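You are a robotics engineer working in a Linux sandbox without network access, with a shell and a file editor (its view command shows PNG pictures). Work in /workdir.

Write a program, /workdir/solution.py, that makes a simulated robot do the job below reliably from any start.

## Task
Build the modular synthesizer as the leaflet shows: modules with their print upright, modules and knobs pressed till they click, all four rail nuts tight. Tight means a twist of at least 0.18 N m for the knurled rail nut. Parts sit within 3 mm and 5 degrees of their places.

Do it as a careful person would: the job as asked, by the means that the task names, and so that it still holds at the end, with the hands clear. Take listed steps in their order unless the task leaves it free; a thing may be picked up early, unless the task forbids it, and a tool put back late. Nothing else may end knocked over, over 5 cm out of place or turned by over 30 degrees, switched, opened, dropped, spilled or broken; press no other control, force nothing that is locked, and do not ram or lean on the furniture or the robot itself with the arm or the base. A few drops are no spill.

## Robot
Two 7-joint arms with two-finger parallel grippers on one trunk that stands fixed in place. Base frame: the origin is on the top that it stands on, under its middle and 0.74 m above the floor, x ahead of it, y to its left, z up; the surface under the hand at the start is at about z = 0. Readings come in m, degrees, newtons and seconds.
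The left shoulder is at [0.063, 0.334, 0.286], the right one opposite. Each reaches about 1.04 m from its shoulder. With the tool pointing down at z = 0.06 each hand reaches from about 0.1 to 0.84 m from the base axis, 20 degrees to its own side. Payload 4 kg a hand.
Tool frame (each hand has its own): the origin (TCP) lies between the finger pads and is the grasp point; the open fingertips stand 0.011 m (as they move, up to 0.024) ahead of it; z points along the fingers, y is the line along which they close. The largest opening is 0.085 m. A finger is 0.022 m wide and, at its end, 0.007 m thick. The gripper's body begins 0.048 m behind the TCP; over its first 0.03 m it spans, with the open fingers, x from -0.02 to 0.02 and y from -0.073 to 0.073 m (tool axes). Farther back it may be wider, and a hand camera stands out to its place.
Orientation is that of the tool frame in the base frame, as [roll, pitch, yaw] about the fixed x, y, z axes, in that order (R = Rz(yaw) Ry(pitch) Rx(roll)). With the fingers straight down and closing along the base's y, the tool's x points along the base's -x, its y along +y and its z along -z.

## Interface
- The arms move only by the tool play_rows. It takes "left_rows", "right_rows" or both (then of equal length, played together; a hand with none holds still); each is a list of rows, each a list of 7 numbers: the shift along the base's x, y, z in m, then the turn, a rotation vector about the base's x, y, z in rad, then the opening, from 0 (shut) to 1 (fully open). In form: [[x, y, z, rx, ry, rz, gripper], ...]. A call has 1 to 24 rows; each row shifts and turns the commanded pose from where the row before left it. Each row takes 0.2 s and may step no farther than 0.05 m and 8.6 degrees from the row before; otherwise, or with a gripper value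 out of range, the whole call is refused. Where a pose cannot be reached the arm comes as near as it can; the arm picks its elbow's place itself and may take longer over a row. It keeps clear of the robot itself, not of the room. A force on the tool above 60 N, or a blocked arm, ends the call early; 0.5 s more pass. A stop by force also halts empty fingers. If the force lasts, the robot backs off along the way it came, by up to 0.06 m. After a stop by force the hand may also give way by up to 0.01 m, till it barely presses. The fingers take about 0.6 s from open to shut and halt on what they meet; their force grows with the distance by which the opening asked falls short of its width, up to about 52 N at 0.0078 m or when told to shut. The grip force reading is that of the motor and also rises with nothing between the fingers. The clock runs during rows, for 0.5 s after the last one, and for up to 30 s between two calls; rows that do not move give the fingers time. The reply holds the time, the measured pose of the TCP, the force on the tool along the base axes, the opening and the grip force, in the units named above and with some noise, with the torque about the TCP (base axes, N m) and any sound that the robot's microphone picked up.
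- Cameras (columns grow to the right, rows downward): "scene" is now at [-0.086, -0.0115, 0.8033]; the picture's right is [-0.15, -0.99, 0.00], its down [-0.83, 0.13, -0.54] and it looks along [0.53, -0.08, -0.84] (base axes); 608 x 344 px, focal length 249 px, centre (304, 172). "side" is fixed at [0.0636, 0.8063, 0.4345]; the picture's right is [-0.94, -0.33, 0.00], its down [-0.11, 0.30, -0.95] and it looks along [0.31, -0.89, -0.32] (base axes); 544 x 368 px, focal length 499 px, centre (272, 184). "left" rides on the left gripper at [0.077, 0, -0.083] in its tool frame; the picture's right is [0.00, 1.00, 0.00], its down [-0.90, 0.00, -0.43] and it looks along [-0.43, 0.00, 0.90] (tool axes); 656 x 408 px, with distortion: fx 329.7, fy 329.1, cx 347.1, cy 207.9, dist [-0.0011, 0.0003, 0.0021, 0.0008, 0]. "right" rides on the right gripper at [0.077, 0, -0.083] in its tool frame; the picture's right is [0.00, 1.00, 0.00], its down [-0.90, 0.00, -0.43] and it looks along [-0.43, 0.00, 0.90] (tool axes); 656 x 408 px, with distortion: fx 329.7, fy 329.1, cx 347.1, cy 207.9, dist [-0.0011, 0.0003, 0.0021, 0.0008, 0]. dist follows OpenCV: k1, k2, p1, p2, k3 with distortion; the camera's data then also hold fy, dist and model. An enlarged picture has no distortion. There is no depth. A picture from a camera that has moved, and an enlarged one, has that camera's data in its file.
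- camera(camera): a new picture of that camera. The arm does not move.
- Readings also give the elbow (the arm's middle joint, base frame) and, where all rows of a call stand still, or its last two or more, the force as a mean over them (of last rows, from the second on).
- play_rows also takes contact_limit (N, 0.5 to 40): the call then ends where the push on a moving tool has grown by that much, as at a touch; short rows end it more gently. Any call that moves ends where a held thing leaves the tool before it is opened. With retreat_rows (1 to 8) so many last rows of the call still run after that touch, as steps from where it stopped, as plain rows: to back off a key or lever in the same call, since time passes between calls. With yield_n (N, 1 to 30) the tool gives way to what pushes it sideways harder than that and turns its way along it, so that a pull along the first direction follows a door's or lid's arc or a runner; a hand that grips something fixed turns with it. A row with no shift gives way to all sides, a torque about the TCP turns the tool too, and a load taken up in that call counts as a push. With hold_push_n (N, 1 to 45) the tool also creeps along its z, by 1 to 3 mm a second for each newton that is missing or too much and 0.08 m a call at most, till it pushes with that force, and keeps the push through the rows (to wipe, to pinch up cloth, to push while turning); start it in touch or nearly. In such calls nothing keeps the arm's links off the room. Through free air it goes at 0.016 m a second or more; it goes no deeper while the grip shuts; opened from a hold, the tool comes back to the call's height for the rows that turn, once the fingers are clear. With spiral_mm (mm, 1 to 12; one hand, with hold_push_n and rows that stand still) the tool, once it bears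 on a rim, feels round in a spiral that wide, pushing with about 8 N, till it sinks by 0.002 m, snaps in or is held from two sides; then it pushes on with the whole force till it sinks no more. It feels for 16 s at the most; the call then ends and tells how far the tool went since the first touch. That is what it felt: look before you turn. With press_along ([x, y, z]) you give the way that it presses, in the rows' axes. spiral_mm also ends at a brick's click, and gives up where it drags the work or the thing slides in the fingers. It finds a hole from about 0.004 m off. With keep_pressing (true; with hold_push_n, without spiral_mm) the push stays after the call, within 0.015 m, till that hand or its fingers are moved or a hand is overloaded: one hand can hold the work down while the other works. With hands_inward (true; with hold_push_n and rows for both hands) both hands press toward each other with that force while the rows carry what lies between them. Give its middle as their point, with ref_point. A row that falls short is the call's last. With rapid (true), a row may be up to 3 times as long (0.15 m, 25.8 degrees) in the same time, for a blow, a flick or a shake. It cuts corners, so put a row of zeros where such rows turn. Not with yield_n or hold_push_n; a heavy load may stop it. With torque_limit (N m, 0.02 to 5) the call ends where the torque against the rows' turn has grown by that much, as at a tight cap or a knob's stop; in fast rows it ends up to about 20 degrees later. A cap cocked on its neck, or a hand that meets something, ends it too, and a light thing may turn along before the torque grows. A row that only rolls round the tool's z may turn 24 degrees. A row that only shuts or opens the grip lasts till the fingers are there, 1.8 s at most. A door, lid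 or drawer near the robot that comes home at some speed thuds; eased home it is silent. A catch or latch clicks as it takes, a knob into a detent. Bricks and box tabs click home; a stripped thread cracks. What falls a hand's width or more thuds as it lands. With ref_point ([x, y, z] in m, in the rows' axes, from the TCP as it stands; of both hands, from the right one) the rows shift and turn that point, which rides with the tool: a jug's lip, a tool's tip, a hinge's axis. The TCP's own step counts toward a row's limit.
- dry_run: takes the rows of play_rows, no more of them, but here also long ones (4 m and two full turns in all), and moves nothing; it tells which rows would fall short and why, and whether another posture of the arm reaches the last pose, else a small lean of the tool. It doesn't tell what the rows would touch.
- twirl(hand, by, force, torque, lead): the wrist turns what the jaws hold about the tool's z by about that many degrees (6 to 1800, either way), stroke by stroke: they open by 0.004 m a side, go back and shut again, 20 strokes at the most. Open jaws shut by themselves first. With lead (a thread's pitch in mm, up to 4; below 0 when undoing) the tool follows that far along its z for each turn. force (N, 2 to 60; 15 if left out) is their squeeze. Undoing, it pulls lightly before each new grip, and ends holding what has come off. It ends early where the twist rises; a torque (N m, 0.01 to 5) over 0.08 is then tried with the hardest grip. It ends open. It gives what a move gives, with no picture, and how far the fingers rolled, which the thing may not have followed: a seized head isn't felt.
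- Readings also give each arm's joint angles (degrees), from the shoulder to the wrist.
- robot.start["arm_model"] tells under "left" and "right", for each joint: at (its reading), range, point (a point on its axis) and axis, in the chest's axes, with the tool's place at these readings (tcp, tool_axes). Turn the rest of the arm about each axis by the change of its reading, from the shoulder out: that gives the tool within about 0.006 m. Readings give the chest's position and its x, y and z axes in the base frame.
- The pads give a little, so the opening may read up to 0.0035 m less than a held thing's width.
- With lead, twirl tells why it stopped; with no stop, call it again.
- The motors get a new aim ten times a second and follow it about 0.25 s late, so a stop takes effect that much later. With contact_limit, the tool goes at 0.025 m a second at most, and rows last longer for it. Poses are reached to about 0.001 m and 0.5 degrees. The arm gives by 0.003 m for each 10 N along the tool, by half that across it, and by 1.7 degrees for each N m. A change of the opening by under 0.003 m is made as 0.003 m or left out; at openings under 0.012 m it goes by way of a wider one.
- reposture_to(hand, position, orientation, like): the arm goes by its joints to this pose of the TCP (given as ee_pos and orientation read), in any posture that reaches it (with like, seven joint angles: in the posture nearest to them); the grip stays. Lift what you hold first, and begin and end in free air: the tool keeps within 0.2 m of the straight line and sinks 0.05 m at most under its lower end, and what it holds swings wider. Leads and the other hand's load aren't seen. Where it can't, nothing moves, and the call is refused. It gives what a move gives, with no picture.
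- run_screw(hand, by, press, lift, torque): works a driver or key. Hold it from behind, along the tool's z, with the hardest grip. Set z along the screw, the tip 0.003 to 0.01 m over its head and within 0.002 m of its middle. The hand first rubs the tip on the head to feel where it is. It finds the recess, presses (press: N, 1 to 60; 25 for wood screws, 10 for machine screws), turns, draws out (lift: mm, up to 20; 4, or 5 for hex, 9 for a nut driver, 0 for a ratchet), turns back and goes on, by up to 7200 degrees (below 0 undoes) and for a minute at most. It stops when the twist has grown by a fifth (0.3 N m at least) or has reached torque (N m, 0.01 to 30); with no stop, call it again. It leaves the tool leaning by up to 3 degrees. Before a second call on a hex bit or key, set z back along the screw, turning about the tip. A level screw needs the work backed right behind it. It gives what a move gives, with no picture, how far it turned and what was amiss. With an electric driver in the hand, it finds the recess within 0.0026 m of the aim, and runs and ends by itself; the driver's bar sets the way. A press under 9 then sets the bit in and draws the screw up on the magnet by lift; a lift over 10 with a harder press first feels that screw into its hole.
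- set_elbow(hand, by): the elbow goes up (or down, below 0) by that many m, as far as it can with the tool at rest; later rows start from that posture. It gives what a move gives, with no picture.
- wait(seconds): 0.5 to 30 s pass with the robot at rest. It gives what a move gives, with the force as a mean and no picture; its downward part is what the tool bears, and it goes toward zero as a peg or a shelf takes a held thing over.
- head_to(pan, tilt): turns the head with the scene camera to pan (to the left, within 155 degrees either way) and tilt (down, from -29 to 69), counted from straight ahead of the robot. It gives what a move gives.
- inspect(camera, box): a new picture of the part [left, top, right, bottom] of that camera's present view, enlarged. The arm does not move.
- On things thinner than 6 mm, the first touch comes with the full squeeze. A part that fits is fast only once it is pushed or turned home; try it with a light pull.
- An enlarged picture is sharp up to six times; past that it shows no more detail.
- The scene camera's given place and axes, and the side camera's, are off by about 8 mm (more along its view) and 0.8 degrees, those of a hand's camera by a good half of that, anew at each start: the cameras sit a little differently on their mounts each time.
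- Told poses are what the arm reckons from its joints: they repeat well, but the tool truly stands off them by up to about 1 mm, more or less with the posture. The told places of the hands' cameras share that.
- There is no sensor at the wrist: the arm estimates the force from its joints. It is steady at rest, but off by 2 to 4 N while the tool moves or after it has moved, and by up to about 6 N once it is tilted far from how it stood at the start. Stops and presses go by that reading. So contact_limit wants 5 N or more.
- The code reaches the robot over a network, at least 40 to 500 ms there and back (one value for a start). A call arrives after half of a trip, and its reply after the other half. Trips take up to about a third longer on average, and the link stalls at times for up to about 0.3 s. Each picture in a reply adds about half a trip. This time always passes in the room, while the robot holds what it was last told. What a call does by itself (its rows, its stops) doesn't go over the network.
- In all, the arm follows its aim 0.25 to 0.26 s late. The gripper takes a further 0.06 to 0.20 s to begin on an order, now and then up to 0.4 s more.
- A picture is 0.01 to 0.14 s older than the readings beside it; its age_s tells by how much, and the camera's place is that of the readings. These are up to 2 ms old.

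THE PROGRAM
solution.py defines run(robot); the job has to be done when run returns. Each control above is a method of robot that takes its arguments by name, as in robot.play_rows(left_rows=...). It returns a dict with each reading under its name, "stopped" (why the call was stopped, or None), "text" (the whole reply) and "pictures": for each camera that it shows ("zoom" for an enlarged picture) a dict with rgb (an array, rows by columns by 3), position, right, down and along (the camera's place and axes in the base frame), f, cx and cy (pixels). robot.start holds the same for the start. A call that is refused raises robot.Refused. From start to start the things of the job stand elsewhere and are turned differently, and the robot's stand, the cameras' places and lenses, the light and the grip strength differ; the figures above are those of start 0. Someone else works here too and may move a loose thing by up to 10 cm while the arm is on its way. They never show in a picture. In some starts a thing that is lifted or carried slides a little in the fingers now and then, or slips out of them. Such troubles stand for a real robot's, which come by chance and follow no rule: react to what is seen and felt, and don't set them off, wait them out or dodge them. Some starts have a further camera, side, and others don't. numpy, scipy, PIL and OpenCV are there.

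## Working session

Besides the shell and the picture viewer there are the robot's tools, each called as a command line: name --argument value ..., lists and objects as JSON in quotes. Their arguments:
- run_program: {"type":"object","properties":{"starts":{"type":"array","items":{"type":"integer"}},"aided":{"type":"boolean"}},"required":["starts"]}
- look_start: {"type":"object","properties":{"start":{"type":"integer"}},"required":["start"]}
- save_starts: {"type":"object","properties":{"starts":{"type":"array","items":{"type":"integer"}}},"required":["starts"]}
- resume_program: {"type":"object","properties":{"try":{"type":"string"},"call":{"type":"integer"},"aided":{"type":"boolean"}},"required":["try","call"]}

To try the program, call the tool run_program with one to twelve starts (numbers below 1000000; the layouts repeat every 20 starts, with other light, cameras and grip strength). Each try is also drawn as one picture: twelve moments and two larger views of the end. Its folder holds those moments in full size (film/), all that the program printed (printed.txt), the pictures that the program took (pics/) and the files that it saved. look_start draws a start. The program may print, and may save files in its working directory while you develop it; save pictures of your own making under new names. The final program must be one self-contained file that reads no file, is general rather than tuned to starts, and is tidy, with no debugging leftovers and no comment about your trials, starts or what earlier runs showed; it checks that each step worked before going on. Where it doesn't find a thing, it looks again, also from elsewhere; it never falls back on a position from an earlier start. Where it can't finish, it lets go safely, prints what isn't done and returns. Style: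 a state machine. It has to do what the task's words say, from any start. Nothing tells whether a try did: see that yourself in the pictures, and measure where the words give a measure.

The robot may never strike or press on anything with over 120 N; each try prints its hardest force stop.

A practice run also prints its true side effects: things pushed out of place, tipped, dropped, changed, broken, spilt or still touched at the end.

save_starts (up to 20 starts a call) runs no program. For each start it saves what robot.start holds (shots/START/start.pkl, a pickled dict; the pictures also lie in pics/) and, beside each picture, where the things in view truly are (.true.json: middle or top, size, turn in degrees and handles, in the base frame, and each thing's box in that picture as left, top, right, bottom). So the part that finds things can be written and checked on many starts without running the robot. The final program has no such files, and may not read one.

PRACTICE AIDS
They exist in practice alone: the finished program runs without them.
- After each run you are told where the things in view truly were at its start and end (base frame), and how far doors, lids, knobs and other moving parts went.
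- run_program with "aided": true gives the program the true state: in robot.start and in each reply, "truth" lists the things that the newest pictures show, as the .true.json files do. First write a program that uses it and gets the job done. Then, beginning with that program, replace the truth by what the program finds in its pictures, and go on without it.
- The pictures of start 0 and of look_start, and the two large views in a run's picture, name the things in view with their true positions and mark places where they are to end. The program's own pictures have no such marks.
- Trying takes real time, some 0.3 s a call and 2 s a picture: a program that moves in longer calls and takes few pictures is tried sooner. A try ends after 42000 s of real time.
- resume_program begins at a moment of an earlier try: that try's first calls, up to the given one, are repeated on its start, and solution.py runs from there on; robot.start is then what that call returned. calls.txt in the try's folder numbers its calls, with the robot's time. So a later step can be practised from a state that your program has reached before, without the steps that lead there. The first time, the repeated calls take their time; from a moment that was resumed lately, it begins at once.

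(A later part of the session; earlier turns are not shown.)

```bash
cd /workdir && cat w/lg.sh; cat w/hooks.py | head -90; grep -n '!!' runs/020_start56/log.txt | cut -c1-220 | head -40
```

```text
#!/bin/bash
# lg.sh RUN 'awk-start-regex' lines : brief log
grep -v -e take_in -e set_e0 -e "'hold_push_n': 3" -e 'refine case' -e '^RECOVER' -e '^PLAN' -e '^CHECK' -e '^APPROACH' -e '^GRASP' /workdir/runs/$1/log.txt | awk "/$2/{f=1} f" | head -${3:-100} | sed -e "s/the commanded pose is now the measured one//" -e "s/'hold_push_n'/push/" -e "s/'contact_limit'/lim/" -e 's/ real [0-9]*//' -e 's/stopped in row//' | cut -c1-${4:-200}

import sys as _sys, time as _time, traceback as _tb, builtins as _bi
_N=[0]; _LOG=open('log.txt','w',buffering=1); _T0=_time.time(); VERBOSE=False; RESUME=None; STOP=lambda job,state:False
def log(*a): _bi.print(*a,file=_LOG)
def print(*a): log('!!',*a); _bi.print(*a) if 'done' in a[0] or 'built' in a[0] else 0
def mm(p): return '['+' '.join('%.1f'%(1000*x) for x in np.ravel(p))+']'
def ps(p): return mm(p[:3,3])+' yaw %.2f tilt %.2f'%(yaw_of(p),tilt_of(p))
def dp(d): return mm(d[:3,3])+str(np.round(Rotation.from_matrix(d[:3,:3]).as_rotvec(degrees=True),2))
_call=Rig.call
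def _logged(self,control,**a):
    if control=='reposture_to': _J0=np.int32(self.readings[a['hand']+'_joint angles'])
    try: r=_call(self,control,**a)
    except Trouble as e:
        _N[0]+=1; log('   REFUSED',e); raise
    _N[0]+=1
    if control in('play_rows','twirl','wait','reposture_to','set_elbow'):
        h='left' if 'left_rows' in a or a.get('hand')=='left' else 'right'
        extra=[x for x in r['text'].split('\n') if x and not x.startswith(('left_','right_','chest','head','clock','left joints','right joints','stopped'))]
        opt={k:v for k,v in a.items() if not k.endswith('_rows') and k not in('hand','press_along')}
        n=len(a.get(h+'_rows',[]))
        if control=='set_elbow': extra.append(np.int32(r[h+'_joint angles']))
        if control=='reposture_to': opt={}; extra+=[_J0,np.int32(a['like']),np.int32(r[h+'_joint angles'])]
        if control=='set_elbow': opt={}; extra=extra[-1:]
        if extra or opt or VERBOSE or r['stopped']: log(f"   [{_N[0]} t{r['clock']}] {h[0]} {control[:5]}{n} {opt} p{mm(r[h+'_ee_pos'])} o{r[h+'_orientation']} F{r[h+'_ft_force']} w{r[h+'_gripper_width']} {(r['stopped'] or '').replace('the force on the tool changed by as much as was asked','TOUCH').split('; the commanded')[0][:150]} {extra or ''}")
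        if r.get('pictures') and not _N[0]%50: log('   pictures in reply',list(r['pictures']))
    if control=='dry_run' and 'would fall' in r['text']: log(f'   [{_N[0]}] dry:',r['text'][:170].replace('\n',' '))
    return r
Rig.call=_logged
_look=Hand.look
def _look2(self,*a,**k):
    v=_look(self,*a,**k); v.n=_N[0]; v.tag=_sys._getframe(1).f_code.co_name
    cv2.imwrite('v%04d.png'%v.n,(v.rgb[:,:,::-1]*255+.5).astype(np.uint8))
    _pk.dump(dict(n=v.n,tag=v.tag,hand=self.name,focal=v.focal,centre=v.centre,pose=v.pose,tool=v.tool,mount=self.mount,width=self.width),open('views.pkl','ab'))
    return v
Hand.look=_look2
_LAST=['']; _fp=fit_pose
def fit_pose(views,model,pose,*a,**k):
    f=_fp(views,model,pose,*a,**k)
    if _sys._getframe(1).f_code.co_name=='shows_fitted': _LAST[0]=dp(inverse(pose)@f.pose)+' share %.2f'%f.share
    return f
def _wrap(cls,name,show):
    f=getattr(cls,name)
    def g(self,*a,**k):
        t=_time.process_time(); r=f(self,*a,**k); t=_time.process_time()-t
        try: log('   ',name,show(self,r,*a,**k),'(%.1fs)'%t if t>3 else '')
        except Exception as e: log('   ',name,'logerr',repr(e))
        return r
    setattr(cls,name,g)
for _c in (Module,Rail,RoundPart): _wrap(_c,'measure',lambda s,f,V,g,*a:'v%s %s %s share %.2f'%([v.n for v in V],s.name,ps(f.pose),f.share))
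_wrap(Part,'refine',lambda s,f,v,p,*a:'v%d moved %s yaw %.2f share %.2f'%(v.n,mm(f.pose[:3,3]-p[:3,3]),wrap(yaw_of(f.pose)-yaw_of(p)),f.share))
_wrap(Part,'in_hand',lambda s,f,v,g,h:'v%d %s share %.2f'%(v.n,dp(inverse(frame(v.tool[:3,:3],apply(v.tool@inverse(g),h.point)))@f.pose@g@frame(None,apply(inverse(g),h.point))),f.share))
_wrap(Case,'refine',lambda s,f,v,p,*a:'case v%d %s moved %s yaw %.2f share %.2f doubt %.2f'%(v.n,ps(f.pose),mm(f.pose[:3,3]-p[:3,3]),wrap(yaw_of(f.pose)-yaw_of(p)),f.share,f.doubt*1000))
_wrap(Case,'shows_fitted',lambda s,r,v,p,g:'v%d %s %s'%(v.n,p.label,r)+' '+_LAST[0])
_wrap(Planner,'grasp',lambda s,p,t,*k:str(k or '')+'None' if p is None else '%s cost %.1f direct %s lean %.0f yaw %.0f'%(p.hand.name,p.cost,p.direct,lean_of(t.pose@p.hold.grip),tool_yaw(t.pose@p.hold.grip)))
_wrap(Bench,'take_in',lambda s,r,v,**k:'v%d '%v.n+' '.join('%s%.1f(%d,%d)'%(t.part.name[:2],t.score,*t.middle[:2]*1000) for t in s.loose))
_wrap(Knob,'pointer',lambda s,r,v,p:'v%d %s'%(v.n,r and round(r)))
def _state(name):
    f=getattr(Job,name)
    def g(self):
        st=State[name.upper()]; dump_job(self,st,_N[0])
        extra=''
        if name=='find': extra=self.thing.part.name+' '+mm(self.thing.middle)
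        if name in('press','tighten','release') and self.grip is not None: extra='offsets '+mm(self.offsets(0))
        if name=='seat': extra=self.place.label+' offsets '+mm(self.offsets(self.thing.part.overlook))
        if name=='choose': extra=' '.join('%s elbow %.2f j%s'%(h.name[0],h.reading('elbow')[2],np.int32(h.reading('joint angles'))) for h in [self.rig.working] if h)
        log('%s [%d t%.0f real %.0f] %s'%(name.upper(),_N[0],self.rig.readings['clock'],_time.time()-_T0,extra))
        if STOP(self,st): return State.END
        r=f(self)
        if name=='calibrate': log('    case',ps(self.case.pose),[dp(inverse(NOMINAL_MOUNT)@h.mount) for h in self.rig.hands])
        return r
    setattr(Job,name,g)
for _s in State:
    if _s.name!='END': _state(_s.name.lower())
def run(robot):
    try:
        if RESUME:
            job,st,n=load_job('/workdir/runs/'+RESUME[0],RESUME[1],RESUME[2] if len(RESUME)>2 else None,robot); assert n==RESUME[1],n
            _N[0]=n; job.rig.readings=robot.start; job.run(st)
        else: Job(robot).run()
    except Exception:
        log(_tb.format_exc()); raise
226:!! stage: there is no room to set the rail nut down
231:!! stage: there is no room to set the rail nut down
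236:!! stage: there is no room to set the rail nut down
240:!! stage: there is no room to set the rail nut down
244:!! stage: there is no room to set the rail nut down
381:!! align: the left hand fell short
384:!! recover: the rail nut was not lifted: stopped in row 6 (left hand): the held thing left the tool; the commanded pose is now the measured one
400:!! align: the left hand fell short
403:!! align: the left hand fell short
406:!! align: the left hand fell short
411:!! stage: the left hand was stopped: stopped in row 13 (left hand): the force on the tool passed its limit at 70 N (the readings are from after the stop); the commanded pose is now the measured one
417:!! stage: the left hand was stopped: stopped in row 4 (left hand): the force on the tool passed its limit at 78 N (the readings are from after the stop); the commanded pose is now the measured one
449:!! align: the left hand fell short
454:!! align: the left hand fell short
457:!! recover: the rail nut was not lifted: stopped in row 5 (left hand): the held thing left the tool; the commanded pose is now the measured one
488:!! align: the left hand fell short
493:!! align: the left hand fell short
496:!! recover: the rail nut was not lifted: stopped in row 4 (left hand): the held thing left the tool; the commanded pose is now the measured one
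528:!! align: the left hand fell short
533:!! align: the left hand fell short
536:!! recover: the rail nut was not lifted: stopped in row 6 (left hand): the held thing left the tool; the commanded pose is now the measured one
688:!! Not done: lower left rail nut, upper knob of the oscillator module, lower knob of the oscillator module, upper knob of the wobbler module, upper knob of the filter module, lower knob of the filter module, upper kn
```

```bash
cd /workdir && sed -n 365,425p runs/020_start56/log.txt | sed -e "s/the commanded pose is now the measured one//" -e 's/ real [0-9]*//' | cut -c1-260
```

```text
    measure v[591] rail nut [303.9 7.5 91.7] yaw 179.72 tilt 106.08 share 0.37 
CHOOSE [591 t1422] l elbow 0.68 j[ 49  21 -21  98  21  65  69]
SEARCH [591 t1422] 
    take_in v595 kn1.0(309,-356) kn1.0(265,-368) kn1.0(299,-427) kn0.9(304,-564) kn1.0(253,-462) kn0.8(202,-392) kn0.8(205,-514) kn0.9(208,-443) ra0.7(416,-14) ra0.7(350,-20) kn0.6(392,-8) 
CHOOSE [595 t1432] l elbow 0.71 j[ 47   0  -9 129  28  41 -76]
FIND [595 t1432] rail nut [416.6 -14.9 66.5]
    take_in v598 kn1.0(309,-356) kn1.0(265,-368) kn1.0(299,-427) kn0.9(304,-564) kn1.0(253,-462) kn0.8(202,-392) kn0.8(205,-514) kn0.9(208,-443) ra0.7(416,-14) ra0.4(350,-20) kn0.6(392,-8) 
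    measure v[599] rail nut [410.1 -10.1 67.5] yaw -37.18 tilt 2.91 share 0.81 (3.1s)
PLAN [599 t1436] 
    grasp left cost 3.2 direct True lean 3 yaw 123 
APPROACH [599 t1436] 
   [602 t1444.8] l set_e0 {} p[410.8 -8.8 126.6] o[178.6, -2.8, -56.8] F[-0.3, 1.6, -0.1] w0.0852  [array([ 33,  34, -13,  95,   7,  48,   7], dtype=int32)]
    refine v604 moved [0.1 0.7 0.0] yaw 0.00 share 1.00 
GRASP [604 t1446] 
   [610 t1456.3] l play_8 {'contact_limit': 10} p[409.8 -8.1 96.2] o[178.8, -3.0, -57.1] F[-0.6, 2.8, 1.9] w0.0345  
ALIGN [613 t1461] 
!! align: the left hand fell short
RECOVER [615 t1464] 
   [616 t1466.0] l play_6 {} p[294.8 -6.2 179.0] o[-179.8, -0.8, 0.3] F[-0.3, -0.4, 0.9] w0.0 stopped in row 6 (left hand): the held thing left the tool 
!! recover: the rail nut was not lifted: stopped in row 6 (left hand): the held thing left the tool; 
RECOVER [616 t1466] 
    take_in v622 kn1.0(309,-356) kn1.0(265,-368) kn1.0(299,-427) kn0.9(304,-564) kn1.0(253,-462) kn0.8(202,-392) kn0.8(205,-514) kn0.9(208,-443) kn0.6(392,-8) ra0.7(277,10) 
CHOOSE [622 t1473] l elbow 0.69 j[ 65  15   2 108  10  52 -70]
FIND [622 t1473] rail nut [277.6 10.1 66.5]
    take_in v625 kn1.0(309,-356) kn1.0(265,-368) kn1.0(299,-427) kn0.9(304,-564) kn1.0(253,-462) kn0.8(202,-392) kn0.8(205,-514) kn0.9(208,-443) kn0.6(392,-8) ra0.4(277,10) 
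    measure v[626] rail nut [282.9 9.6 69.0] yaw -122.24 tilt 4.59 share 0.89 (3.0s)
    measure v[626, 629] rail nut [283.4 8.4 69.1] yaw -69.41 tilt 3.94 share 0.85 (5.7s)
PLAN [629 t1482] 
    grasp left cost 0.5 direct True lean 2 yaw 121 
APPROACH [629 t1482] 
   [632 t1493.3] l set_e0 {} p[285.2 10.1 125.7] o[176.2, -1.8, -59.4] F[0.0, 1.3, 1.1] w0.0852  [array([ 37,  26, -19, 113,   6,  40,   0], dtype=int32)]
    refine v634 moved [0.2 0.3 0.0] yaw 0.00 share 0.83 
GRASP [634 t1495] 
   [640 t1504.7] l play_8 {'contact_limit': 10} p[284.3 10.4 95.5] o[176.9, -1.6, -59.4] F[-0.2, 1.7, 1.4] w0.0348  
ALIGN [643 t1509] 
!! align: the left hand fell short
RECOVER [645 t1513] 
ALIGN [646 t1514] 
!! align: the left hand fell short
RECOVER [648 t1516] 
ALIGN [649 t1518] 
!! align: the left hand fell short
RECOVER [651 t1520] 
STAGE [652 t1522] 
    in_hand v653 [0.0 0.8 4.3][ 0.   -6.08 -0.  ] share 0.67 
   [655 t1527.2] l play_14 {} p[278.6 69.8 93.3] o[179.4, -5.4, 60.6] F[-2.2, 7.4, -1.8] w0.0248 stopped in row 13 (left hand): the force on the tool passed its limit at 70 N (the readings are from after the stop) ['stops so far: 1, the hardest at 70 N']
!! stage: the left hand was stopped: stopped in row 13 (left hand): the force on the tool passed its limit at 70 N (the readings are from after the stop); 
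RECOVER [655 t1527] 
   [656 t1529.0] l play_6 {} p[278.9 66.9 133.0] o[179.9, -5.4, 60.2] F[0.6, -4.7, -20.6] w0.0252  ['stops so far: 1, the hardest at 70 N']
STAGE [656 t1529] 
    in_hand v657 [0.5 -0.9 -5.0][-0.    7.93 -0.  ] share 0.95 
   [659 t1532.6] l play_6 {} p[304.7 79.0 93.0] o[-179.2, 2.2, 60.3] F[0.0, -0.3, -14.4] w0.0252 stopped in row 4 (left hand): the force on the tool passed its limit at 78 N (the readings are from after the stop) ['stops so far: 2, the hardest at 78 N']
!! stage: the left hand was stopped: stopped in row 4 (left hand): the force on the tool passed its limit at 78 N (the readings are from after the stop); 
RECOVER [659 t1533] 
   [660 t1533.9] l play_15 {'contact_limit': 14} p[304.3 78.7 94.0] o[-179.0, 2.1, 60.2] F[-0.6, -0.9, -14.7] w0.0248 stopped in row 3 (left hand): TOUCH ['stops so far: 2, the hardest at 78 N']
   [661 t1535.3] l play_3 {} p[304.1 78.8 93.2] o[-179.0, 2.1, 60.2] F[0.1, 0.8, 0.4] w0.0348  ['stops so far: 2, the hardest at 78 N']
   [662 t1536.8] l play_4 {} p[305.0 79.1 142.9] o[-179.0, 2.1, 60.2] F[0.5, 0.8, -0.8] w0.0348  ['stops so far: 2, the hardest at 78 N']
CHOOSE [662 t1537] l elbow 0.68 j[ 53  19  13 118  -9  43 -94]
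FIND [662 t1537] rail nut [304.1 79.1 75.5]
   [664 t1539.1] l play_6 {} p[283.0 39.6 206.1] o[-179.9, -15.1, 60.1] F[1.4, 1.9, 0.7] w0.0348  ['stops so far: 2, the hardest at 78 N']
   [665 t1540.1] l set_e0 {} p[282.9 39.6 206.1] o[-179.9, -15.1, 60.1] F[1.4, 2.2, 0.6] w0.0348  [array([  77,   20,   19,  104,    7,   63, -122], dtype=int32)]
```

```bash
cd /workdir && sed -n 205,366p runs/020_start56/log.txt | sed -e "s/the commanded pose is now the measured one//" -e 's/ real [0-9]*//' -e 's/ kn[0-9.]*([-0-9,]*)//g' | grep -v -e set_e0 | cut -c1-230
```

```text
GRASP [353 t540] 
   [359 t550.1] r play_8 {'contact_limit': 10} p[620.1 -428.0 29.0] o[180.0, 12.6, -12.0] F[-0.4, 1.8, 1.4] w0.0348  
STAGE [362 t555] 
    in_hand v363 [-0.0 -0.2 -0.0][-0. -0.  0.] share 1.00 
    in_hand v368 [-0.0 -0.0 0.0][-0.  0. -0.] share 1.00 
   [369 t568.1] r play_9 {'contact_limit': 11} p[561.5 -403.8 33.1] o[-179.8, -60.2, 89.7] F[1.6, 1.2, 2.9] w0.0252  
FIND [371 t571] rail nut [561.3 -390.4 19.6]
    take_in v375 ra1.0(574,-474) ra0.9(565,-558) ra0.9(472,-592) ra0.6(208,391) ra1.0(561,-390) 
    measure v[376] rail nut [561.2 -393.0 11.0] yaw -0.00 tilt 0.00 share 0.71 
PLAN [376 t576] 
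    grasp right cost 0.3 direct True lean 0 yaw 270 
APPROACH [376 t576] 
    refine v380 moved [0.2 -0.4 0.0] yaw -0.00 share 0.81 
GRASP [380 t582] 
   [386 t592.2] r play_8 {'contact_limit': 10} p[561.3 -393.4 37.5] o[179.7, -0.1, 90.0] F[1.3, 0.2, 1.4] w0.0348  
ALIGN [389 t597] 
    in_hand v393 [6.5 -0.3 5.8][-0.   10.87 -0.  ] share 0.30 
STAGE [393 t603] 
    in_hand v394 [7.6 0.3 -3.9][  0.   -29.99   0.  ] share 0.36 
!! stage: there is no room to set the rail nut down
RECOVER [394 t603] 
ALIGN [395 t607] 
STAGE [395 t607] 
    in_hand v396 [3.2 -0.2 -3.3][-0.    3.93  0.  ] share 0.30 
!! stage: there is no room to set the rail nut down
RECOVER [396 t607] 
ALIGN [397 t610] 
STAGE [397 t610] 
    in_hand v398 [0.0 -0.1 0.0][ 0. -0.  0.] share 0.20 
!! stage: there is no room to set the rail nut down
RECOVER [398 t610] 
STAGE [399 t613] 
    in_hand v400 [0.0 -0.1 0.0][-0. -0. -0.] share 0.18 
!! stage: there is no room to set the rail nut down
RECOVER [400 t613] 
STAGE [401 t617] 
    in_hand v402 [0.0 -0.1 0.0][-0. -0. -0.] share 0.20 
!! stage: there is no room to set the rail nut down
RECOVER [402 t617] 
   [403 t623.4] r play_24 {'contact_limit': 14} p[290.6 -9.1 193.0] o[-179.3, 0.3, 0.1] F[1.3, 1.5, 1.9] w0.0252  
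   [404 t628.8] r play_24 {'contact_limit': 14} p[290.5 -9.1 100.7] o[-179.2, 0.4, 0.1] F[0.6, -1.0, 9.8] w0.0252  
   [405 t629.6] r play_1 {'contact_limit': 14} p[290.5 -9.1 100.6] o[-179.2, 0.4, 0.1] F[0.6, -1.1, 9.9] w0.0252  
CHOOSE [407 t633] r elbow 0.67 j[ 71  23  24 111 -14  47 -39]
FIND [407 t633] rail nut [574.7 -474.7 20.0]
    take_in v412 ra1.0(578,-481) ra0.9(565,-558) ra0.9(472,-592) ra0.6(208,391) ra1.0(300,-9) 
    measure v[413] rail nut [575.9 -478.2 11.0] yaw -0.00 tilt 0.00 share 0.69 
PLAN [413 t640] 
    grasp right cost 0.3 direct True lean 0 yaw 180 
APPROACH [413 t640] 
    refine v418 moved [-0.0 0.3 0.0] yaw -0.00 share 0.83 
GRASP [418 t649] 
   [423 t657.4] r play_8 {'contact_limit': 10} p[576.4 -477.9 37.8] o[179.9, -0.1, -0.2] F[0.3, 0.5, 1.7] w0.0345  
ALIGN [426 t662] 
    in_hand v430 [-0.2 -0.2 -0.0][ 0.  0. -0.] share 0.98 
    refine case v431 [350.2 -148.9 11.4] yaw -90.33 tilt 0.66 moved [0.1 0.7 0.3] yaw -0.34 share 0.78 doubt 0.18 
SEAT [431 t667] upper left rail nut offsets [-1.1 0.5 -0.3]
   [433 t671.1] r play_7 {'contact_limit': 6} p[413.2 -9.3 107.4] o[-179.4, -0.1, -0.3] F[-0.1, -0.2, 1.3] w0.026 stopped in row 4 (right hand): TOUCH 
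   [434 t676.1] r play_5 {'hold_push_n': 7, 'spiral_mm': 4} p[410.7 -8.9 101.4] o[-179.7, -0.3, -0.4] F[-0.1, 1.5, 1.8] w0.026 stopped in row 5 (right hand): it sank and bears again, or is held from two sides ['the right tool went
RELEASE [434 t676] offsets [-1.7 0.3 4.2]
   [435 t677.6] r play_4 {'hold_push_n': 3} p[410.7 -8.9 101.4] o[-179.7, -0.3, -0.4] F[-0.7, 1.5, 1.9] w0.026  
TIGHTEN [436 t679] 
   [439 t744.4] r twirl0 {'by': 1800.0, 'torque': 0.38, 'lead': 1.0} p[410.1 -9.1 100.3] o[179.2, -0.5, -170.4] F[1.8, 1.2, 0.2] w0.0387  ['fingers rolled: 890.0', 'strokes: 6']
TIGHTEN [439 t744] 
   [444 t821.9] r twirl0 {'by': 1630.0, 'torque': 0.38, 'lead': 1.0} p[410.2 -9.2 98.4] o[179.2, -0.6, -170.0] F[0.9, 0.1, 1.3] w0.038  ['fingers rolled: 890.0', 'strokes: 6']
TIGHTEN [444 t822] 
   [446 t875.6] r twirl0 {'by': 739.9999999999999, 'torque': 0.38, 'lead': 1.0} p[410.8 -8.6 96.4] o[179.5, 0.1, -13.0] F[2.8, -0.5, 0.0] w0.0393 the twist at the wrist rose to the torque asked for ['fingers rolled: 416.0', 'strok
CHECK [446 t876] 
    refine case v448 [349.5 -149.5 10.5] yaw -90.23 tilt 0.58 moved [-0.8 -0.6 -0.9] yaw 0.10 share 0.85 doubt 0.17 
    shows_fitted v449 upper left rail nut True [-0.6 -0.3 0.0][-0. -0. -0.] share 0.89 
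CHOOSE [449 t877] r elbow 0.64 j[ 54  32  18  93 -11  56 -45]
FIND [449 t877] rail nut [565.3 -558.1 20.0]
    take_in v453 ra0.9(562,-562) ra0.9(472,-593) ra0.6(208,391) ra1.0(300,-9) 
    measure v[454] rail nut [563.2 -561.2 11.0] yaw 0.00 tilt 0.00 share 0.71 
PLAN [454 t884] 
    grasp right cost 1.6 direct True lean -0 yaw 180 
APPROACH [454 t884] 
    refine v458 moved [-0.5 -0.1 0.0] yaw 0.00 share 0.81 
GRASP [458 t891] 
   [464 t900.8] r play_8 {'contact_limit': 10} p[562.5 -561.5 40.1] o[-179.8, -0.1, -0.4] F[2.3, 0.5, 1.4] w0.0348  
ALIGN [467 t905] 
    in_hand v470 [-0.0 -0.2 -0.0][-0. -0. -0.] share 0.98 
    refine case v471 [349.9 -149.6 11.0] yaw -89.93 tilt 0.27 moved [0.5 -0.1 0.6] yaw 0.30 share 0.83 doubt 0.13 
SEAT [471 t909] upper right rail nut offsets [-1.3 -0.4 -1.9]
   [473 t913.1] r play_7 {'contact_limit': 6} p[410.3 -290.8 103.5] o[-179.8, -0.2, 0.0] F[2.1, 0.6, 2.1] w0.026 stopped in row 5 (right hand): TOUCH 
   [474 t914.7] r play_5 {'hold_push_n': 7} p[410.3 -290.8 103.5] o[-179.8, -0.2, 0.0] F[1.0, 0.5, 6.7] w0.026  
RELEASE [474 t915] offsets [-0.2 0.2 6.6]
   [475 t916.2] r play_4 {'hold_push_n': 3} p[410.3 -290.8 103.5] o[-179.8, -0.2, 0.0] F[2.2, 0.5, 1.9] w0.026  
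TIGHTEN [476 t918] 
   [479 t984.1] r twirl0 {'by': 1800.0, 'torque': 0.38, 'lead': 1.0} p[410.8 -291.1 97.9] o[179.7, -0.5, 140.0] F[0.6, 1.9, -1.1] w0.0384  ['fingers rolled: 940.0', 'strokes: 6']
TIGHTEN [479 t984] 
   [485 t1062.7] r twirl0 {'by': 1580.0000000000002, 'torque': 0.38, 'lead': 1.0} p[411.0 -291.4 95.8] o[179.3, -0.3, 139.8] F[2.7, 1.8, 1.0] w0.0384  ['fingers rolled: 900.0', 'strokes: 6']
TIGHTEN [485 t1063] 
   [490 t1107.6] r twirl0 {'by': 680.0000000000001, 'torque': 0.38, 'lead': 1.0} p[411.0 -291.4 95.5] o[179.7, 0.3, -157.5] F[2.0, 0.1, 1.4] w0.038 the twist at the wrist rose to the torque asked for ['fingers rolled: 321.0', 'str
CHECK [490 t1108] 
    refine case v492 [350.1 -150.1 11.4] yaw -89.98 tilt 0.22 moved [0.2 -0.6 0.4] yaw -0.05 share 0.91 doubt 0.15 
    shows_fitted v493 upper right rail nut True [-0.1 0.1 0.0][ 0.  0. -0.] share 0.84 
CHOOSE [493 t1109] r elbow 0.66 j[  50   26   61  118  -30   52 -130]
FIND [493 t1109] rail nut [472.6 -593.3 20.0]
   [495 t1115.4] r repos0 {} p[523.1 -568.1 184.7] o[179.9, -15.3, -150.1] F[0.5, 1.2, 1.4] w0.038  [array([  53,   23,   64,  115,  -26,   56, -133], dtype=int32), array([ -20,   41,    0,   71,   11,   77, -132], dtype=int32), a
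    take_in v499 ra0.9(472,-597) ra0.6(208,391) ra1.0(300,-9) 
    measure v[500] rail nut [468.9 -595.1 11.0] yaw -0.00 tilt 0.00 share 0.83 (3.1s)
PLAN [500 t1119] 
    grasp right cost 1.9 direct True lean 0 yaw 40 
APPROACH [500 t1119] 
    refine v504 moved [0.3 -0.2 0.0] yaw -0.00 share 0.81 
GRASP [504 t1128] 
   [510 t1138.2] r play_8 {'contact_limit': 10} p[469.5 -595.9 38.0] o[180.0, 0.0, -140.1] F[1.5, 0.9, 1.3] w0.0348  
ALIGN [513 t1143] 
    in_hand v517 [-0.0 -0.2 0.0][ 0. -0.  0.] share 1.00 
    refine case v518 [349.9 -150.0 11.5] yaw -89.94 tilt 0.13 moved [-0.3 0.2 0.1] yaw 0.04 share 0.87 doubt 0.12 
SEAT [518 t1150] lower right rail nut offsets [1.1 -0.3 0.5]
   [520 t1154.2] r play_7 {'contact_limit': 6} p[290.0 -291.0 101.1] o[-180.0, 0.3, 0.2] F[2.1, 0.3, 3.0] w0.0252 stopped in row 5 (right hand): TOUCH 
   [521 t1155.8] r play_5 {'hold_push_n': 7} p[290.0 -291.0 101.1] o[179.8, 0.3, 0.2] F[1.4, 0.2, 6.5] w0.0252  
RELEASE [521 t1156] offsets [-0.0 0.2 5.1]
   [522 t1157.3] r play_4 {'hold_push_n': 3} p[290.0 -291.0 101.1] o[179.9, 0.3, 0.2] F[2.3, 3.5, 1.2] w0.0252  
TIGHTEN [523 t1159] 
   [527 t1230.0] r twirl0 {'by': 1800.0, 'torque': 0.38, 'lead': 1.0} p[289.7 -291.8 98.9] o[179.5, -0.3, 110.2] F[0.2, 1.5, 0.8] w0.038  ['fingers rolled: 970.0', 'strokes: 6']
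TIGHTEN [527 t1230] 
    refine case v534 [349.9 -150.0 12.0] yaw -89.90 tilt 0.26 moved [-0.0 -0.0 0.5] yaw 0.04 share 0.86 doubt 0.14 
    shows_fitted v535 lower right rail nut True [-0.1 -0.0 0.0][ 0. -0.  0.] share 0.89 
   [536 t1249.5] r play_15 {'contact_limit': 10} p[289.2 -291.6 99.7] o[-179.9, -0.1, 109.9] F[0.7, 0.0, 3.3] w0.038  
   [541 t1320.3] r twirl0 {'by': 1550.0, 'torque': 0.38, 'lead': 1.0} p[289.6 -291.4 95.9] o[179.4, 0.2, 159.4] F[-0.7, 1.9, 2.1] w0.038  ['fingers rolled: 1030.0', 'strokes: 6']
TIGHTEN [541 t1320] 
    refine case v548 [349.6 -150.0 12.2] yaw -89.90 tilt 0.21 moved [-0.2 -0.0 0.2] yaw 0.00 share 0.93 doubt 0.19 
    shows_fitted v549 lower right rail nut True [-0.3 0.3 0.0][-0. -0.  0.] share 0.91 
   [550 t1340.9] r play_15 {'contact_limit': 10} p[289.2 -292.0 96.9] o[-179.8, 0.1, 149.8] F[3.1, 0.9, 1.5] w0.038  
   [556 t1366.2] r twirl0 {'by': 520.0000000000001, 'torque': 0.38, 'lead': 1.0} p[288.8 -291.4 96.7] o[-179.8, 0.3, 34.9] F[1.2, -1.2, 3.0] w0.0384 the twist at the wrist rose to the torque asked for ['fingers rolled: 172.0', 'st
CHECK [556 t1366] 
    refine case v558 [349.6 -149.9 12.1] yaw -89.90 tilt 0.31 moved [-0.0 0.1 -0.0] yaw 0.00 share 0.88 doubt 0.18 
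    shows_fitted v559 lower right rail nut True [-0.2 0.0 -0.0][-0. -0.  0.] share 0.81 
CHOOSE [559 t1368] r elbow 0.71 j[ 36   3  29 136  -2  40  30]
FIND [559 t1368] rail nut [208.6 391.5 9.0]
   [561 t1374.2] r repos0 {} p[355.7 -599.4 280.4] o[179.9, 0.1, -39.8] F[1.5, 0.9, 1.5] w0.0384  [array([ 37,   0,  28, 133,   0,  47,  26], dtype=int32), array([-42,  14,   0,  95,   0,  70,   2], dtype=int32), array([-41,  14, 
    take_in v567 ra0.6(208,391) ra1.0(300,-9) 
    measure v[568] rail nut [200.2 405.9 3.0] yaw 179.57 tilt 79.30 share 0.36 
CHOOSE [568 t1381] l elbow 0.70 j[  3   8  31 136  -5  48   3]
FIND [568 t1381] rail nut [208.6 391.5 9.0]
    take_in v572 ra0.6(210,398) ra1.0(300,-9) 
    measure v[573] rail nut [202.9 406.8 12.3] yaw -179.97 tilt 95.50 share 0.34 
CHOOSE [573 t1393] l elbow 0.70 j[-41   8  11 138 -14  46 154]
FIND [573 t1393] rail nut [300.1 -9.0 89.0]
    take_in v577 ra0.6(300,-9) 
    measure v[578] rail nut [298.2 -24.5 70.3] yaw 88.19 tilt 88.50 share 0.17 
CHOOSE [578 t1402] l elbow 0.70 j[ 13  11 -32 115  -6  44  49]
FIND [578 t1402] rail nut [300.1 -9.0 89.0]
    take_in v582 ra0.3(300,-9) 
    measure v[583] rail nut [292.9 -15.4 70.3] yaw -88.85 tilt 92.01 share 0.45 
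    measure v[583, 586] rail nut [300.8 -11.6 60.2] yaw -77.78 tilt 122.64 share 0.33 (3.7s)
CHOOSE [586 t1414] l elbow 0.64 j[50 33 -6 77 10 79 31]
FIND [586 t1414] rail nut [300.1 -9.0 89.0]
    take_in v590 ra0.1(300,-9) 
    measure v[591] rail nut [303.9 7.5 91.7] yaw 179.72 tilt 106.08 share 0.37 
CHOOSE [591 t1422] l elbow 0.68 j[ 49  21 -21  98  21  65  69]
```

```bash
cd /workdir && cat > w/mm.py <<'E'
import sys,cv2,numpy as np
run=sys.argv[1]; cols=int(sys.argv[2]); w=int(sys.argv[3]); ims=[]
for n in sys.argv[4:]:
    r=run
    if ':' in n: r,n=n.split(':')
    im=cv2.imread('/workdir/runs/%s/v%04d.png'%(r,int(n))); im=cv2.resize(im,(w,int(w*408/656)),interpolation=cv2.INTER_AREA)
    cv2.putText(im,n,(4,16),0,.5,(0,255,255),1); ims.append(im)
while len(ims)%cols: ims.append(ims[0]*0)
cv2.imwrite('/workdir/w/a.png',np.vstack([np.hstack(ims[i:i+cols]) for i in range(0,len(ims),cols)]))
E
python w/mm.py 020_start56 3 480 363 368 376 380 393 394 400 431 578 583 586 599; cat src/c_parts.py | sed -n 1,330p
```

```text
# ---------------------------------------------------------------- the parts
# Each part's frame lies in the middle of its underside. For the case, the modules and the rails x runs
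# along the row of modules; y points to the top of the print, and on a knob it is the pointer's way.

MAT_TOP = 0.011
CASE_RAIL_TOP, DECK, STUD_TOP = 0.0445, 0.0465, 0.070
STUD_X, STUD_Y = 0.141, 0.0606
PANEL_TOP, PANEL_HALF, HANDLE_TOP, SHAFT_LENGTH, KNOB_GAP = 0.028, 0.0642, 0.048, 0.013, 0.0014
GOLD, WOOD = np.array([0.7, 0.4, -0.6]), np.array([0.8, 0.0, -0.8])
GREY, METAL = (0.42, 0.42, 0.43), (0.85, 0.85, 0.85)
SLOT_EDGES = (np.cumsum([0, 12, 8, 11, 10, 9]) - 25) * 0.00508
SLOTS = (SLOT_EDGES[:-1] + SLOT_EDGES[1:]) / 2


class Hold:
    """A way to pinch a part at one of its points: `grip` is the tool's pose in the part's frame.

    The fingers close along `closing` and lean about it; the point lies `depth` behind their tips and
    `across` from their middle. Only a straight hold is used to fit a part. A rough hold is given the way
    down; it pays no heed to the part's faces, so the part may swivel, and it is only carried off.
    """

    def __init__(self, point, closing, width, room, depth, lean=0.0, across=0.0, cost=0.0, straight=True, down=None):
        self.rough, self.lean = down is not None, lean
        ahead = turn(closing, lean) @ (down if self.rough else -Z)
        side = np.cross(closing, ahead)
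        self.point, self.width, self.opening, self.cost = np.array(point, float), width, width + room, cost
        self.straight = straight and lean == 0 and not self.rough
        self.grip = frame(np.array([side, closing, ahead]).T,
                          self.point + ahead * (depth - fingertip(width)) - side * across)


class Part:
    """What all parts have in common.

    Of the heights over its place, a part is looked at from `overlook`, is still free at `entry`, and first
    bears between the two of `bearing` when it goes in rightly.
    """

    symmetry = (0,)
    settles = 0
    lying_height = None
    swing = 0
    play = (0.0001, 0.0002, 0, 0, 0, 0)

    def shape(self, spacing=0.008):
        return np.vstack([block.surface(spacing) for block in self.blocks])

    def is_at(self, pose, goal):
        misses = np.linalg.norm(apply(pose, self.marks)[:, None] - apply(goal, self.marks), axis=-1).min(axis=1)
        return misses.max() < 0.003 and tilt_of(pose) < 5

    def in_doubt(self, fit):
        """Tells whether a fit from one picture needs a second one."""
        return False

    def rested(self, views, fit, blockers, floors):
        """The fit with the part standing flat on a floor, where it nearly does."""
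        rise = min((floor - fit.pose[2, 3] for floor in floors), key=abs)
        if tilt_of(fit.pose) > 3 or abs(rise) > 0.003:
            return fit
        return fit_pose(views, self.edges, shifted(upright(fit.pose), rise * Z), (0.003, 0.003, 0, 0, 0, self.swing),
                        blockers, (0.003, 0.002, 0.001, 0.0006))

    def refine(self, view, pose, blockers=(), reach=0.006):
        """The pose in one more picture, where it is nearly known."""
        pose = search_pose([view], self.edges, pose, reach, self.swing, blockers)
        pivot = frame(None, apply(pose, self.middle))
        return fit_about([view], self.edges, pose, pivot, (0.003, 0.003, 0, 0, 0, self.swing), blockers,
                         (0.002, 0.001, 0.0006))

    def in_hand(self, view, grip, hold):
        """The pose of a held part; it counts as slid or swung between the pads only where that clearly fits better."""
        pose = view.tool @ inverse(grip)
        pivot = frame(view.tool[:3, :3], apply(pose, hold.point))
        kept = fit_about([view], self.edges, pose, pivot, self.play, (), (0.0015, 0.001, 0.0006))
        starts = [(0, 0, 0)] if kept.share > 0.65 else itertools.product((0, -0.005, 0.005), (0, 0.005), (0, -14, 14))
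        fits = []
        for x, z, angle in starts:
            start = pivot @ frame(turn(Y, angle), (x, 0, z))
            fits.append(fit_about([view], self.edges, start @ inverse(pivot) @ pose, start,
                                  (0.003, 0.0003, 0.003, 0, 6, self.play[5])))
        slid = max(fits, key=lambda fit: fit.share)
        slide, sight = apply(slid.pose, hold.point) - pivot[:3, 3], unit(pivot[:3, 3] - view.eye)
        clear = (np.linalg.norm(np.cross(slide, sight)) > 0.0008 or abs(slide @ sight) > 0.008
                 or tilt_of(inverse(pose) @ slid.pose) > 3.5)
        return slid if clear and slid.share > kept.share + 0.08 else kept


class Module(Part):
    """A panel with a handle, jacks and shafts, on a dark body."""

    middle = np.array([0, 0, PANEL_TOP])
    reach, swing, distance = 0.075, 3, 0.27
    overlook, entry, bearing = 0.06, 0.032, (-0.004, 0.019)
    marks = np.array([(0, -0.05, 0), (0, 0.05, 0)])

    def __init__(self, name, slot, colour, shafts):
        self.name, self.slot, self.colour = f"{name} module", slot, colour
        self.half = (SLOT_EDGES[slot + 1] - SLOT_EDGES[slot]) / 2 - 0.0002
        self.shafts = (0.036, -0.036)[:shafts]
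        rows = (0.0115,) if shafts == 2 else (0.0115, -0.028, -0.043)
        self.jacks = [(x, y) for x in (-0.01, 0.01) for y in rows]
        self.blocks = [centred_box(self.half - 0.003, 0.05, 0, PANEL_TOP - 0.002),
                       centred_box(self.half, PANEL_HALF, PANEL_TOP - 0.002, PANEL_TOP),
                       centred_box(0.011, 0.00375, PANEL_TOP, HANDLE_TOP)]
        self.blocks += [Drum(0.003, PANEL_TOP, PANEL_TOP + SHAFT_LENGTH, flat(0, y)) for y in self.shafts]

    def edges(self, eye):
        edges = rectangle(-self.half, self.half, -PANEL_HALF, PANEL_HALF, PANEL_TOP, ANY, 0.004)
        for x, y in self.jacks:
            edges += circle(x, y, PANEL_TOP + 0.0015, 0.00145, DARK, 12) + circle(x, y, PANEL_TOP + 0.001, 0.004, ANY, 10)
        return edges[~self.blocks[2].hides(eye, edges.points)]

    def holds(self, pose, tight=False):
        point = (0, 0, PANEL_TOP + 0.013)
        return [Hold(point, sign * axis, width, 0.014, 0.008 - abs(lean) / 8000, lean, 0, cost, straight=cost == 0)
                for axis, width, cost in ((Y, 0.0075, 0), (X, 0.022, 1.5)) for sign in (1, -1)
                for lean in (0, -10, 10, -20, 20, -30, 30)]

    def likeness(self, rgb):
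        tint = np.float32(self.colour) - np.float32(np.mean(self.colour))
        return rgb @ tint / (rgb.max(axis=2) + 0.15) if np.ptp(tint) > 0.2 else rgb.min(axis=2)

    def has_colour(self, view, pose):
        panel = apply(pose, [(x, y, PANEL_TOP) for x in (-0.015, 0.015) for y in (-0.055, -0.02, 0.022, 0.055)])
        seen = view.sees(panel)
        if seen.mean() < 0.6:
            return False
        colour = np.median(view.colours(panel[seen]), axis=0)
        return self is min(MODULES, key=lambda module: angle_between(module.colour, colour))

    def sightings(self, view, centre, radius, floor=MAT_TOP):
        patches = [(-self.half - 0.012, self.half + 0.012, -0.076, 0.076, 0.0),
                   (-self.half, self.half, -PANEL_HALF, PANEL_HALF, 1.0)]
        found = match_patches(view, self.likeness(view.rgb), patches, floor + PANEL_TOP, centre, radius, 0.004,
                              range(0, 180, 6))
        found = [(score, flat(x, y, floor, yaw)) for score, x, y, yaw in found if score > 0.62]
        return [(score, pose) for score, pose in found if self.has_colour(view, pose)]

    def measure(self, views, guess, blockers, floors):
        fits = []
        for half_turn in (0, 180):
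            pose = search_pose(views[:1], self.edges, guess @ flat(0, 0, 0, half_turn), 0.012, 8, blockers, 0.012)
            fits.append(fit_pose(views, self.edges, pose, (0.01, 0.01, 0.01, 15, 15, 6), blockers,
                                 (0.006, 0.004, 0.002, 0.001, 0.0006)))
        return self.rested(views, max(fits, key=lambda fit: fit.share), blockers, floors)


MODULES = [Module("oscillator", 0, (0.78, 0.2, 0.16), 2), Module("wobbler", 1, (0.88, 0.72, 0.16), 1),
           Module("filter", 2, (0.2, 0.36, 0.72), 2), Module("envelope", 3, (0.17, 0.55, 0.27), 2),
           Module("output", 4, (0.88, 0.86, 0.8), 1)]


class Rail(Part):
    """A bright bar with a hole near each end."""

    name = "clamp rail"
    half_length, half_width, height = 0.151, 0.0076, 0.011
    middle = np.array([0, 0, height])
    reach, swing, distance = 0.155, 1, 0.3
    symmetry, play = (0, 180), (0.0002, 0.0003, 0, 0, 0, 0.1)
    overlook, entry, bearing = 0.039, 0.0275, (-0.004, 0.002)
    marks = np.array([(-STUD_X, 0, 0), (STUD_X, 0, 0)])
    blocks = [centred_box(half_length, half_width, 0, height)]

    def edges(self, eye):
        edges = Edges()
        for side in (-1, 1):
            x, y = side * self.half_length, side * self.half_width
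            flank_shows, end_shows = side * eye[1] > self.half_width, side * eye[0] > self.half_length
            edges += line((-x, y, self.height), (x, y, self.height), side * Y, ANY if flank_shows else BRIGHT, 0.005)
            edges += line((x, -y, self.height), (x, y, self.height), side * X, ANY if end_shows else BRIGHT, 0.002)
            edges += circle(side * STUD_X, 0, self.height, 0.00355, ANY, 24)
        return edges

    def holds(self, pose, tight=False):
        """Best held where one hole lies under the camera."""
        holds = []
        for x, sign, (room, depth, cost) in itertools.product((-0.074, -0.024, 0.024, 0.074), (1, -1),
                                                              ((0.011, 0.0035, 0), (0.007, 0.0015, 3))):
            hold = Hold((x, 0, self.height / 2), sign * Y, 2 * self.half_width, room, depth, cost=cost)
            hold.straight = hold.point @ hold.grip[:3, 0] > 0.07
            hold.cost += 0 if hold.straight else 10 * abs(x)
            holds.append(hold)
        return holds

    def sightings(self, view, centre, radius, floor=MAT_TOP):
        patches = [(-0.163, 0.163, -0.019, 0.019, 0.0),
                   (-self.half_length, self.half_length, -self.half_width, self.half_width, 1.0)]
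        found = match_patches(view, view.rgb.min(axis=2), patches, floor + self.height, centre, radius, 0.004,
                              range(0, 180, 2), 4)
        return [(score, flat(x, y, floor, yaw)) for score, x, y, yaw in found if score > 0.65]

    def measure(self, views, guess, blockers, floors):
        """Tries the rail flat on each floor; only two pictures tell whether one end is raised."""
        middle = apply(guess, self.middle)
        sight = (middle - views[0].eye) / (middle - views[0].eye)[2]
        slopes = (0,) if len(views) == 1 else (0, -3, 3, -7, 7, -12, 12)
        fits = []
        for floor, slope, along in itertools.product(floors, slopes, (0, -0.025, 0.025)):
            rotation = turn(Z, yaw_of(guess)) @ turn(Y, slope)
            top = floor + self.height + self.half_length * abs(rotation[2, 0])
            pose = frame(rotation, middle + sight * (top - middle[2]) - rotation @ (self.middle + along * X))
            pose = search_pose(views, self.edges, pose, 0.014, 3, blockers)
            slack = (0.005, 0.005, 0.005, 0.5, 3, 3) if slope else (0.005, 0.005, 0, 0, 0, 3)
            fit = fit_pose(views, self.edges, pose, slack, blockers, (0.004, 0.002, 0.001, 0.0006))
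            fits.append((fit.share + 0.04 * (slope == 0), fit))
            if fit.share > 0.95:
                break
        return max(fits, key=lambda entry: entry[0])[1]

    def in_doubt(self, fit):
        return fit.share < 0.85


def directions(count):
    """Unit vectors spread evenly over the sphere, straight up among them."""
    z = np.linspace(1, -1, count)
    around = np.arange(count) * np.pi * (3 - np.sqrt(5))
    return np.stack([np.sqrt(1 - z * z) * np.cos(around), np.sqrt(1 - z * z) * np.sin(around), z], axis=1)


def about_axis(axis):
    """A rotation whose z is that axis; its x is level."""
    x = unit(np.cross(axis, Z)) if np.hypot(*axis[:2]) > 1e-6 else X
    return np.array([x, np.cross(axis, x), axis]).T


class RoundPart(Part):
    """A small turned part, made of drums (radius, bottom, top), with circles on its end faces."""

    reach, distance = 0.018, 0.22
    marks = np.zeros((1, 3))
    symmetry = tuple(range(0, 360, 10))

    def __init__(self, drums, faces, tint):
        self.drums, self.faces, self.tint = drums, faces, tint
        self.blocks = [Drum(*drum) for drum in drums]
        self.height = drums[-1][2]
        self.middle = np.array([0, 0, self.height / 2])

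    def edges(self, eye):
        edges = Edges()
        for radius, bottom, top in self.drums:
            if np.hypot(*eye[:2]) > radius:
                for side in (-1, 1):
                    outward = turn(Z, heading(eye) + side * np.degrees(np.arccos(radius / np.hypot(*eye[:2]))))[:, 0]
                    edges += line(radius * outward + bottom * Z, radius * outward + top * Z, outward, self.tint, 0.0015)
            for z, facing in ((bottom, -1), (top, 1)):
                rim = circle(0, 0, z, radius, self.tint, 32)
                near = np.sum((eye - rim.points) * rim.outward, axis=1) > 0
                rim.outward = rim.outward + facing * Z
                edges += rim[~near if (eye[2] - z) * facing > 0 else near]
        sight = edges.points[:, None] + unit(eye - edges.points)[:, None] * np.linspace(-0.024, 0.024, 25)[:, None]
        edges = edges[np.all([block.distance(sight).min(axis=1) > -0.0003 for block in self.blocks], axis=0)]
        for radius, z, facing, tint, count in self.faces:
            if unit(eye - z * Z)[2] * facing > 0.15:
                edges += circle(0, 0, z, radius, tint, count)
        return edges

    def holds(self, pose, tight=False):
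        """Pinches across the part's axis; in a tight spot also shallow and rough ones, and near the fingers' edge."""
        point, stands = self.pinch_height * Z, abs(pose[2, 2]) > np.cos(np.radians(4))
        level = pose[:3, :3].T @ unit(np.cross(pose[:3, 2], Z))
        closings = circle(0, 0, 0, 1, ANY, 36).points if stands else (level, -level)
        offsets = (0,) if stands and not tight else (0, -0.003, 0.003, -0.006, 0.006)
        depths = (self.pinch_depth, 0.005, 0.0035) + ((0.0015, -0.0007) if tight and stands else ())
        holds = []
        for closing, lean in itertools.product(closings, range(-180, 180, 12 if stands else 6)):
            ahead = pose[:3, :3] @ turn(closing, lean) @ -Z
            if angle_between(ahead, -Z) < (38 if stands else 62):
                holds += [Hold(point, closing, self.width, 0.009, depth, lean, across, 120 * abs(across) + 1.5 * rank,
                               straight=abs(across) < 0.004 and rank < 2)
                          for rank, depth in enumerate(depths) for across in offsets]
        for closing in circle(0, 0, 0, 1, ANY, 24).points @ pose[:3, :3] if tight and not stands else ():
            extent = (self.shape() - self.middle) @ closing
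            point = self.middle + closing * (extent.min() + extent.max()) / 2
            holds += [Hold(point, closing, np.ptp(extent), 0.008, 0.005, lean, across, 5 + 120 * abs(across), down=-pose[2, :3])
                      for lean in range(-36, 61, 12) for across in (0, -0.004, 0.004)]
        return holds

    def outline(self, view, pose, origin, zoom, size):
        """A small picture of the part's shape, with its middle at the origin."""
        image = np.zeros((size, size), np.float32)
        for radius, bottom, top, value in self.shades(view, pose):
            points = np.vstack([circle(0, 0, z, radius, ANY, 20).points for z in (bottom, top)])
            pixels = (view.project(apply(pose, points)) - origin) * zoom + (size - 1) / 2
            cv2.fillConvexPoly(image, cv2.convexHull(np.int32(pixels * 16)), value, cv2.LINE_8, 4)
        return cv2.GaussianBlur(image, (0, 0), 0.7)

    def shades(self, view, pose):
        return [(*drum, 1.0) for drum in self.drums]

    def edge_scores(self, view, pose, origin, zoom, maps, size):
        """How well the part's edges lie on those of a picture, for each shift of it."""
        edges = self.edges(apply(inverse(pose), view.eye)).moved(pose)
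        pixels = view.project(edges.points)
        along = view.project(edges.points + 1e-4 * edges.along) - pixels
        bins = np.rint(np.arctan2(along[:, 0], -along[:, 1]) / np.pi * len(maps)).astype(int) % len(maps)
        corners = np.clip(np.rint((pixels - origin) * zoom).astype(int) + size // 2, 0, size - 1)
        span = maps.shape[1] - size + 1
        return np.mean([maps[k, y:y + span, x:x + span] for k, (x, y) in zip(bins, corners)], axis=0)

    def guesses(self, views, middle, height, rises, axes, count):
        """The poses near a place whose shape and edges are most like what the pictures show."""
        cell, size, margin = 0.001, 41, 24
        ticks = np.arange(-16, 17) * cell
        sight = (middle - views[0].eye) / (middle - views[0].eye)[2]
        middle = middle + sight * (height - middle[2])
        square = np.stack(np.meshgrid(ticks, ticks, 0), axis=-1).reshape(-1, 3)
        places = np.vstack([middle + sight * rise + square for rise in rises])
        crops = []
        for view in views:
            origin, zoom = view.project(middle), 1 / (cell * view.scale(middle))
            steps = np.arange(-(size // 2) - margin, size // 2 + margin + 1) / zoom
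            pixels = origin + np.stack(np.meshgrid(steps, steps), axis=-1)
            crop = view.sample(pixels, cv2.GaussianBlur(self.likeness(view.rgb), (0, 0), 0.5 / zoom))
            index = np.clip(np.rint((view.project(places) - origin) * zoom).astype(int) + margin, 0, 2 * margin)
            crops.append((view, origin, zoom, crop, sharp_edges(view, pixels, 0.8 / zoom, 12), index))
        ranked = []
        for axis in axes:
            pose = frame(about_axis(axis), middle - axis * self.height / 2)
            scores = np.mean([(cv2.matchTemplate(crop, self.outline(view, pose, origin, zoom, size), cv2.TM_CCOEFF_NORMED)
                               + 2 * self.edge_scores(view, pose, origin, zoom, maps, size))[index[:, 1], index[:, 0]]
                              for view, origin, zoom, crop, maps, index in crops], axis=0) / 2
            ranked.append((scores.max(), shifted(pose, places[np.argmax(scores)] - middle)))
        best = []
```

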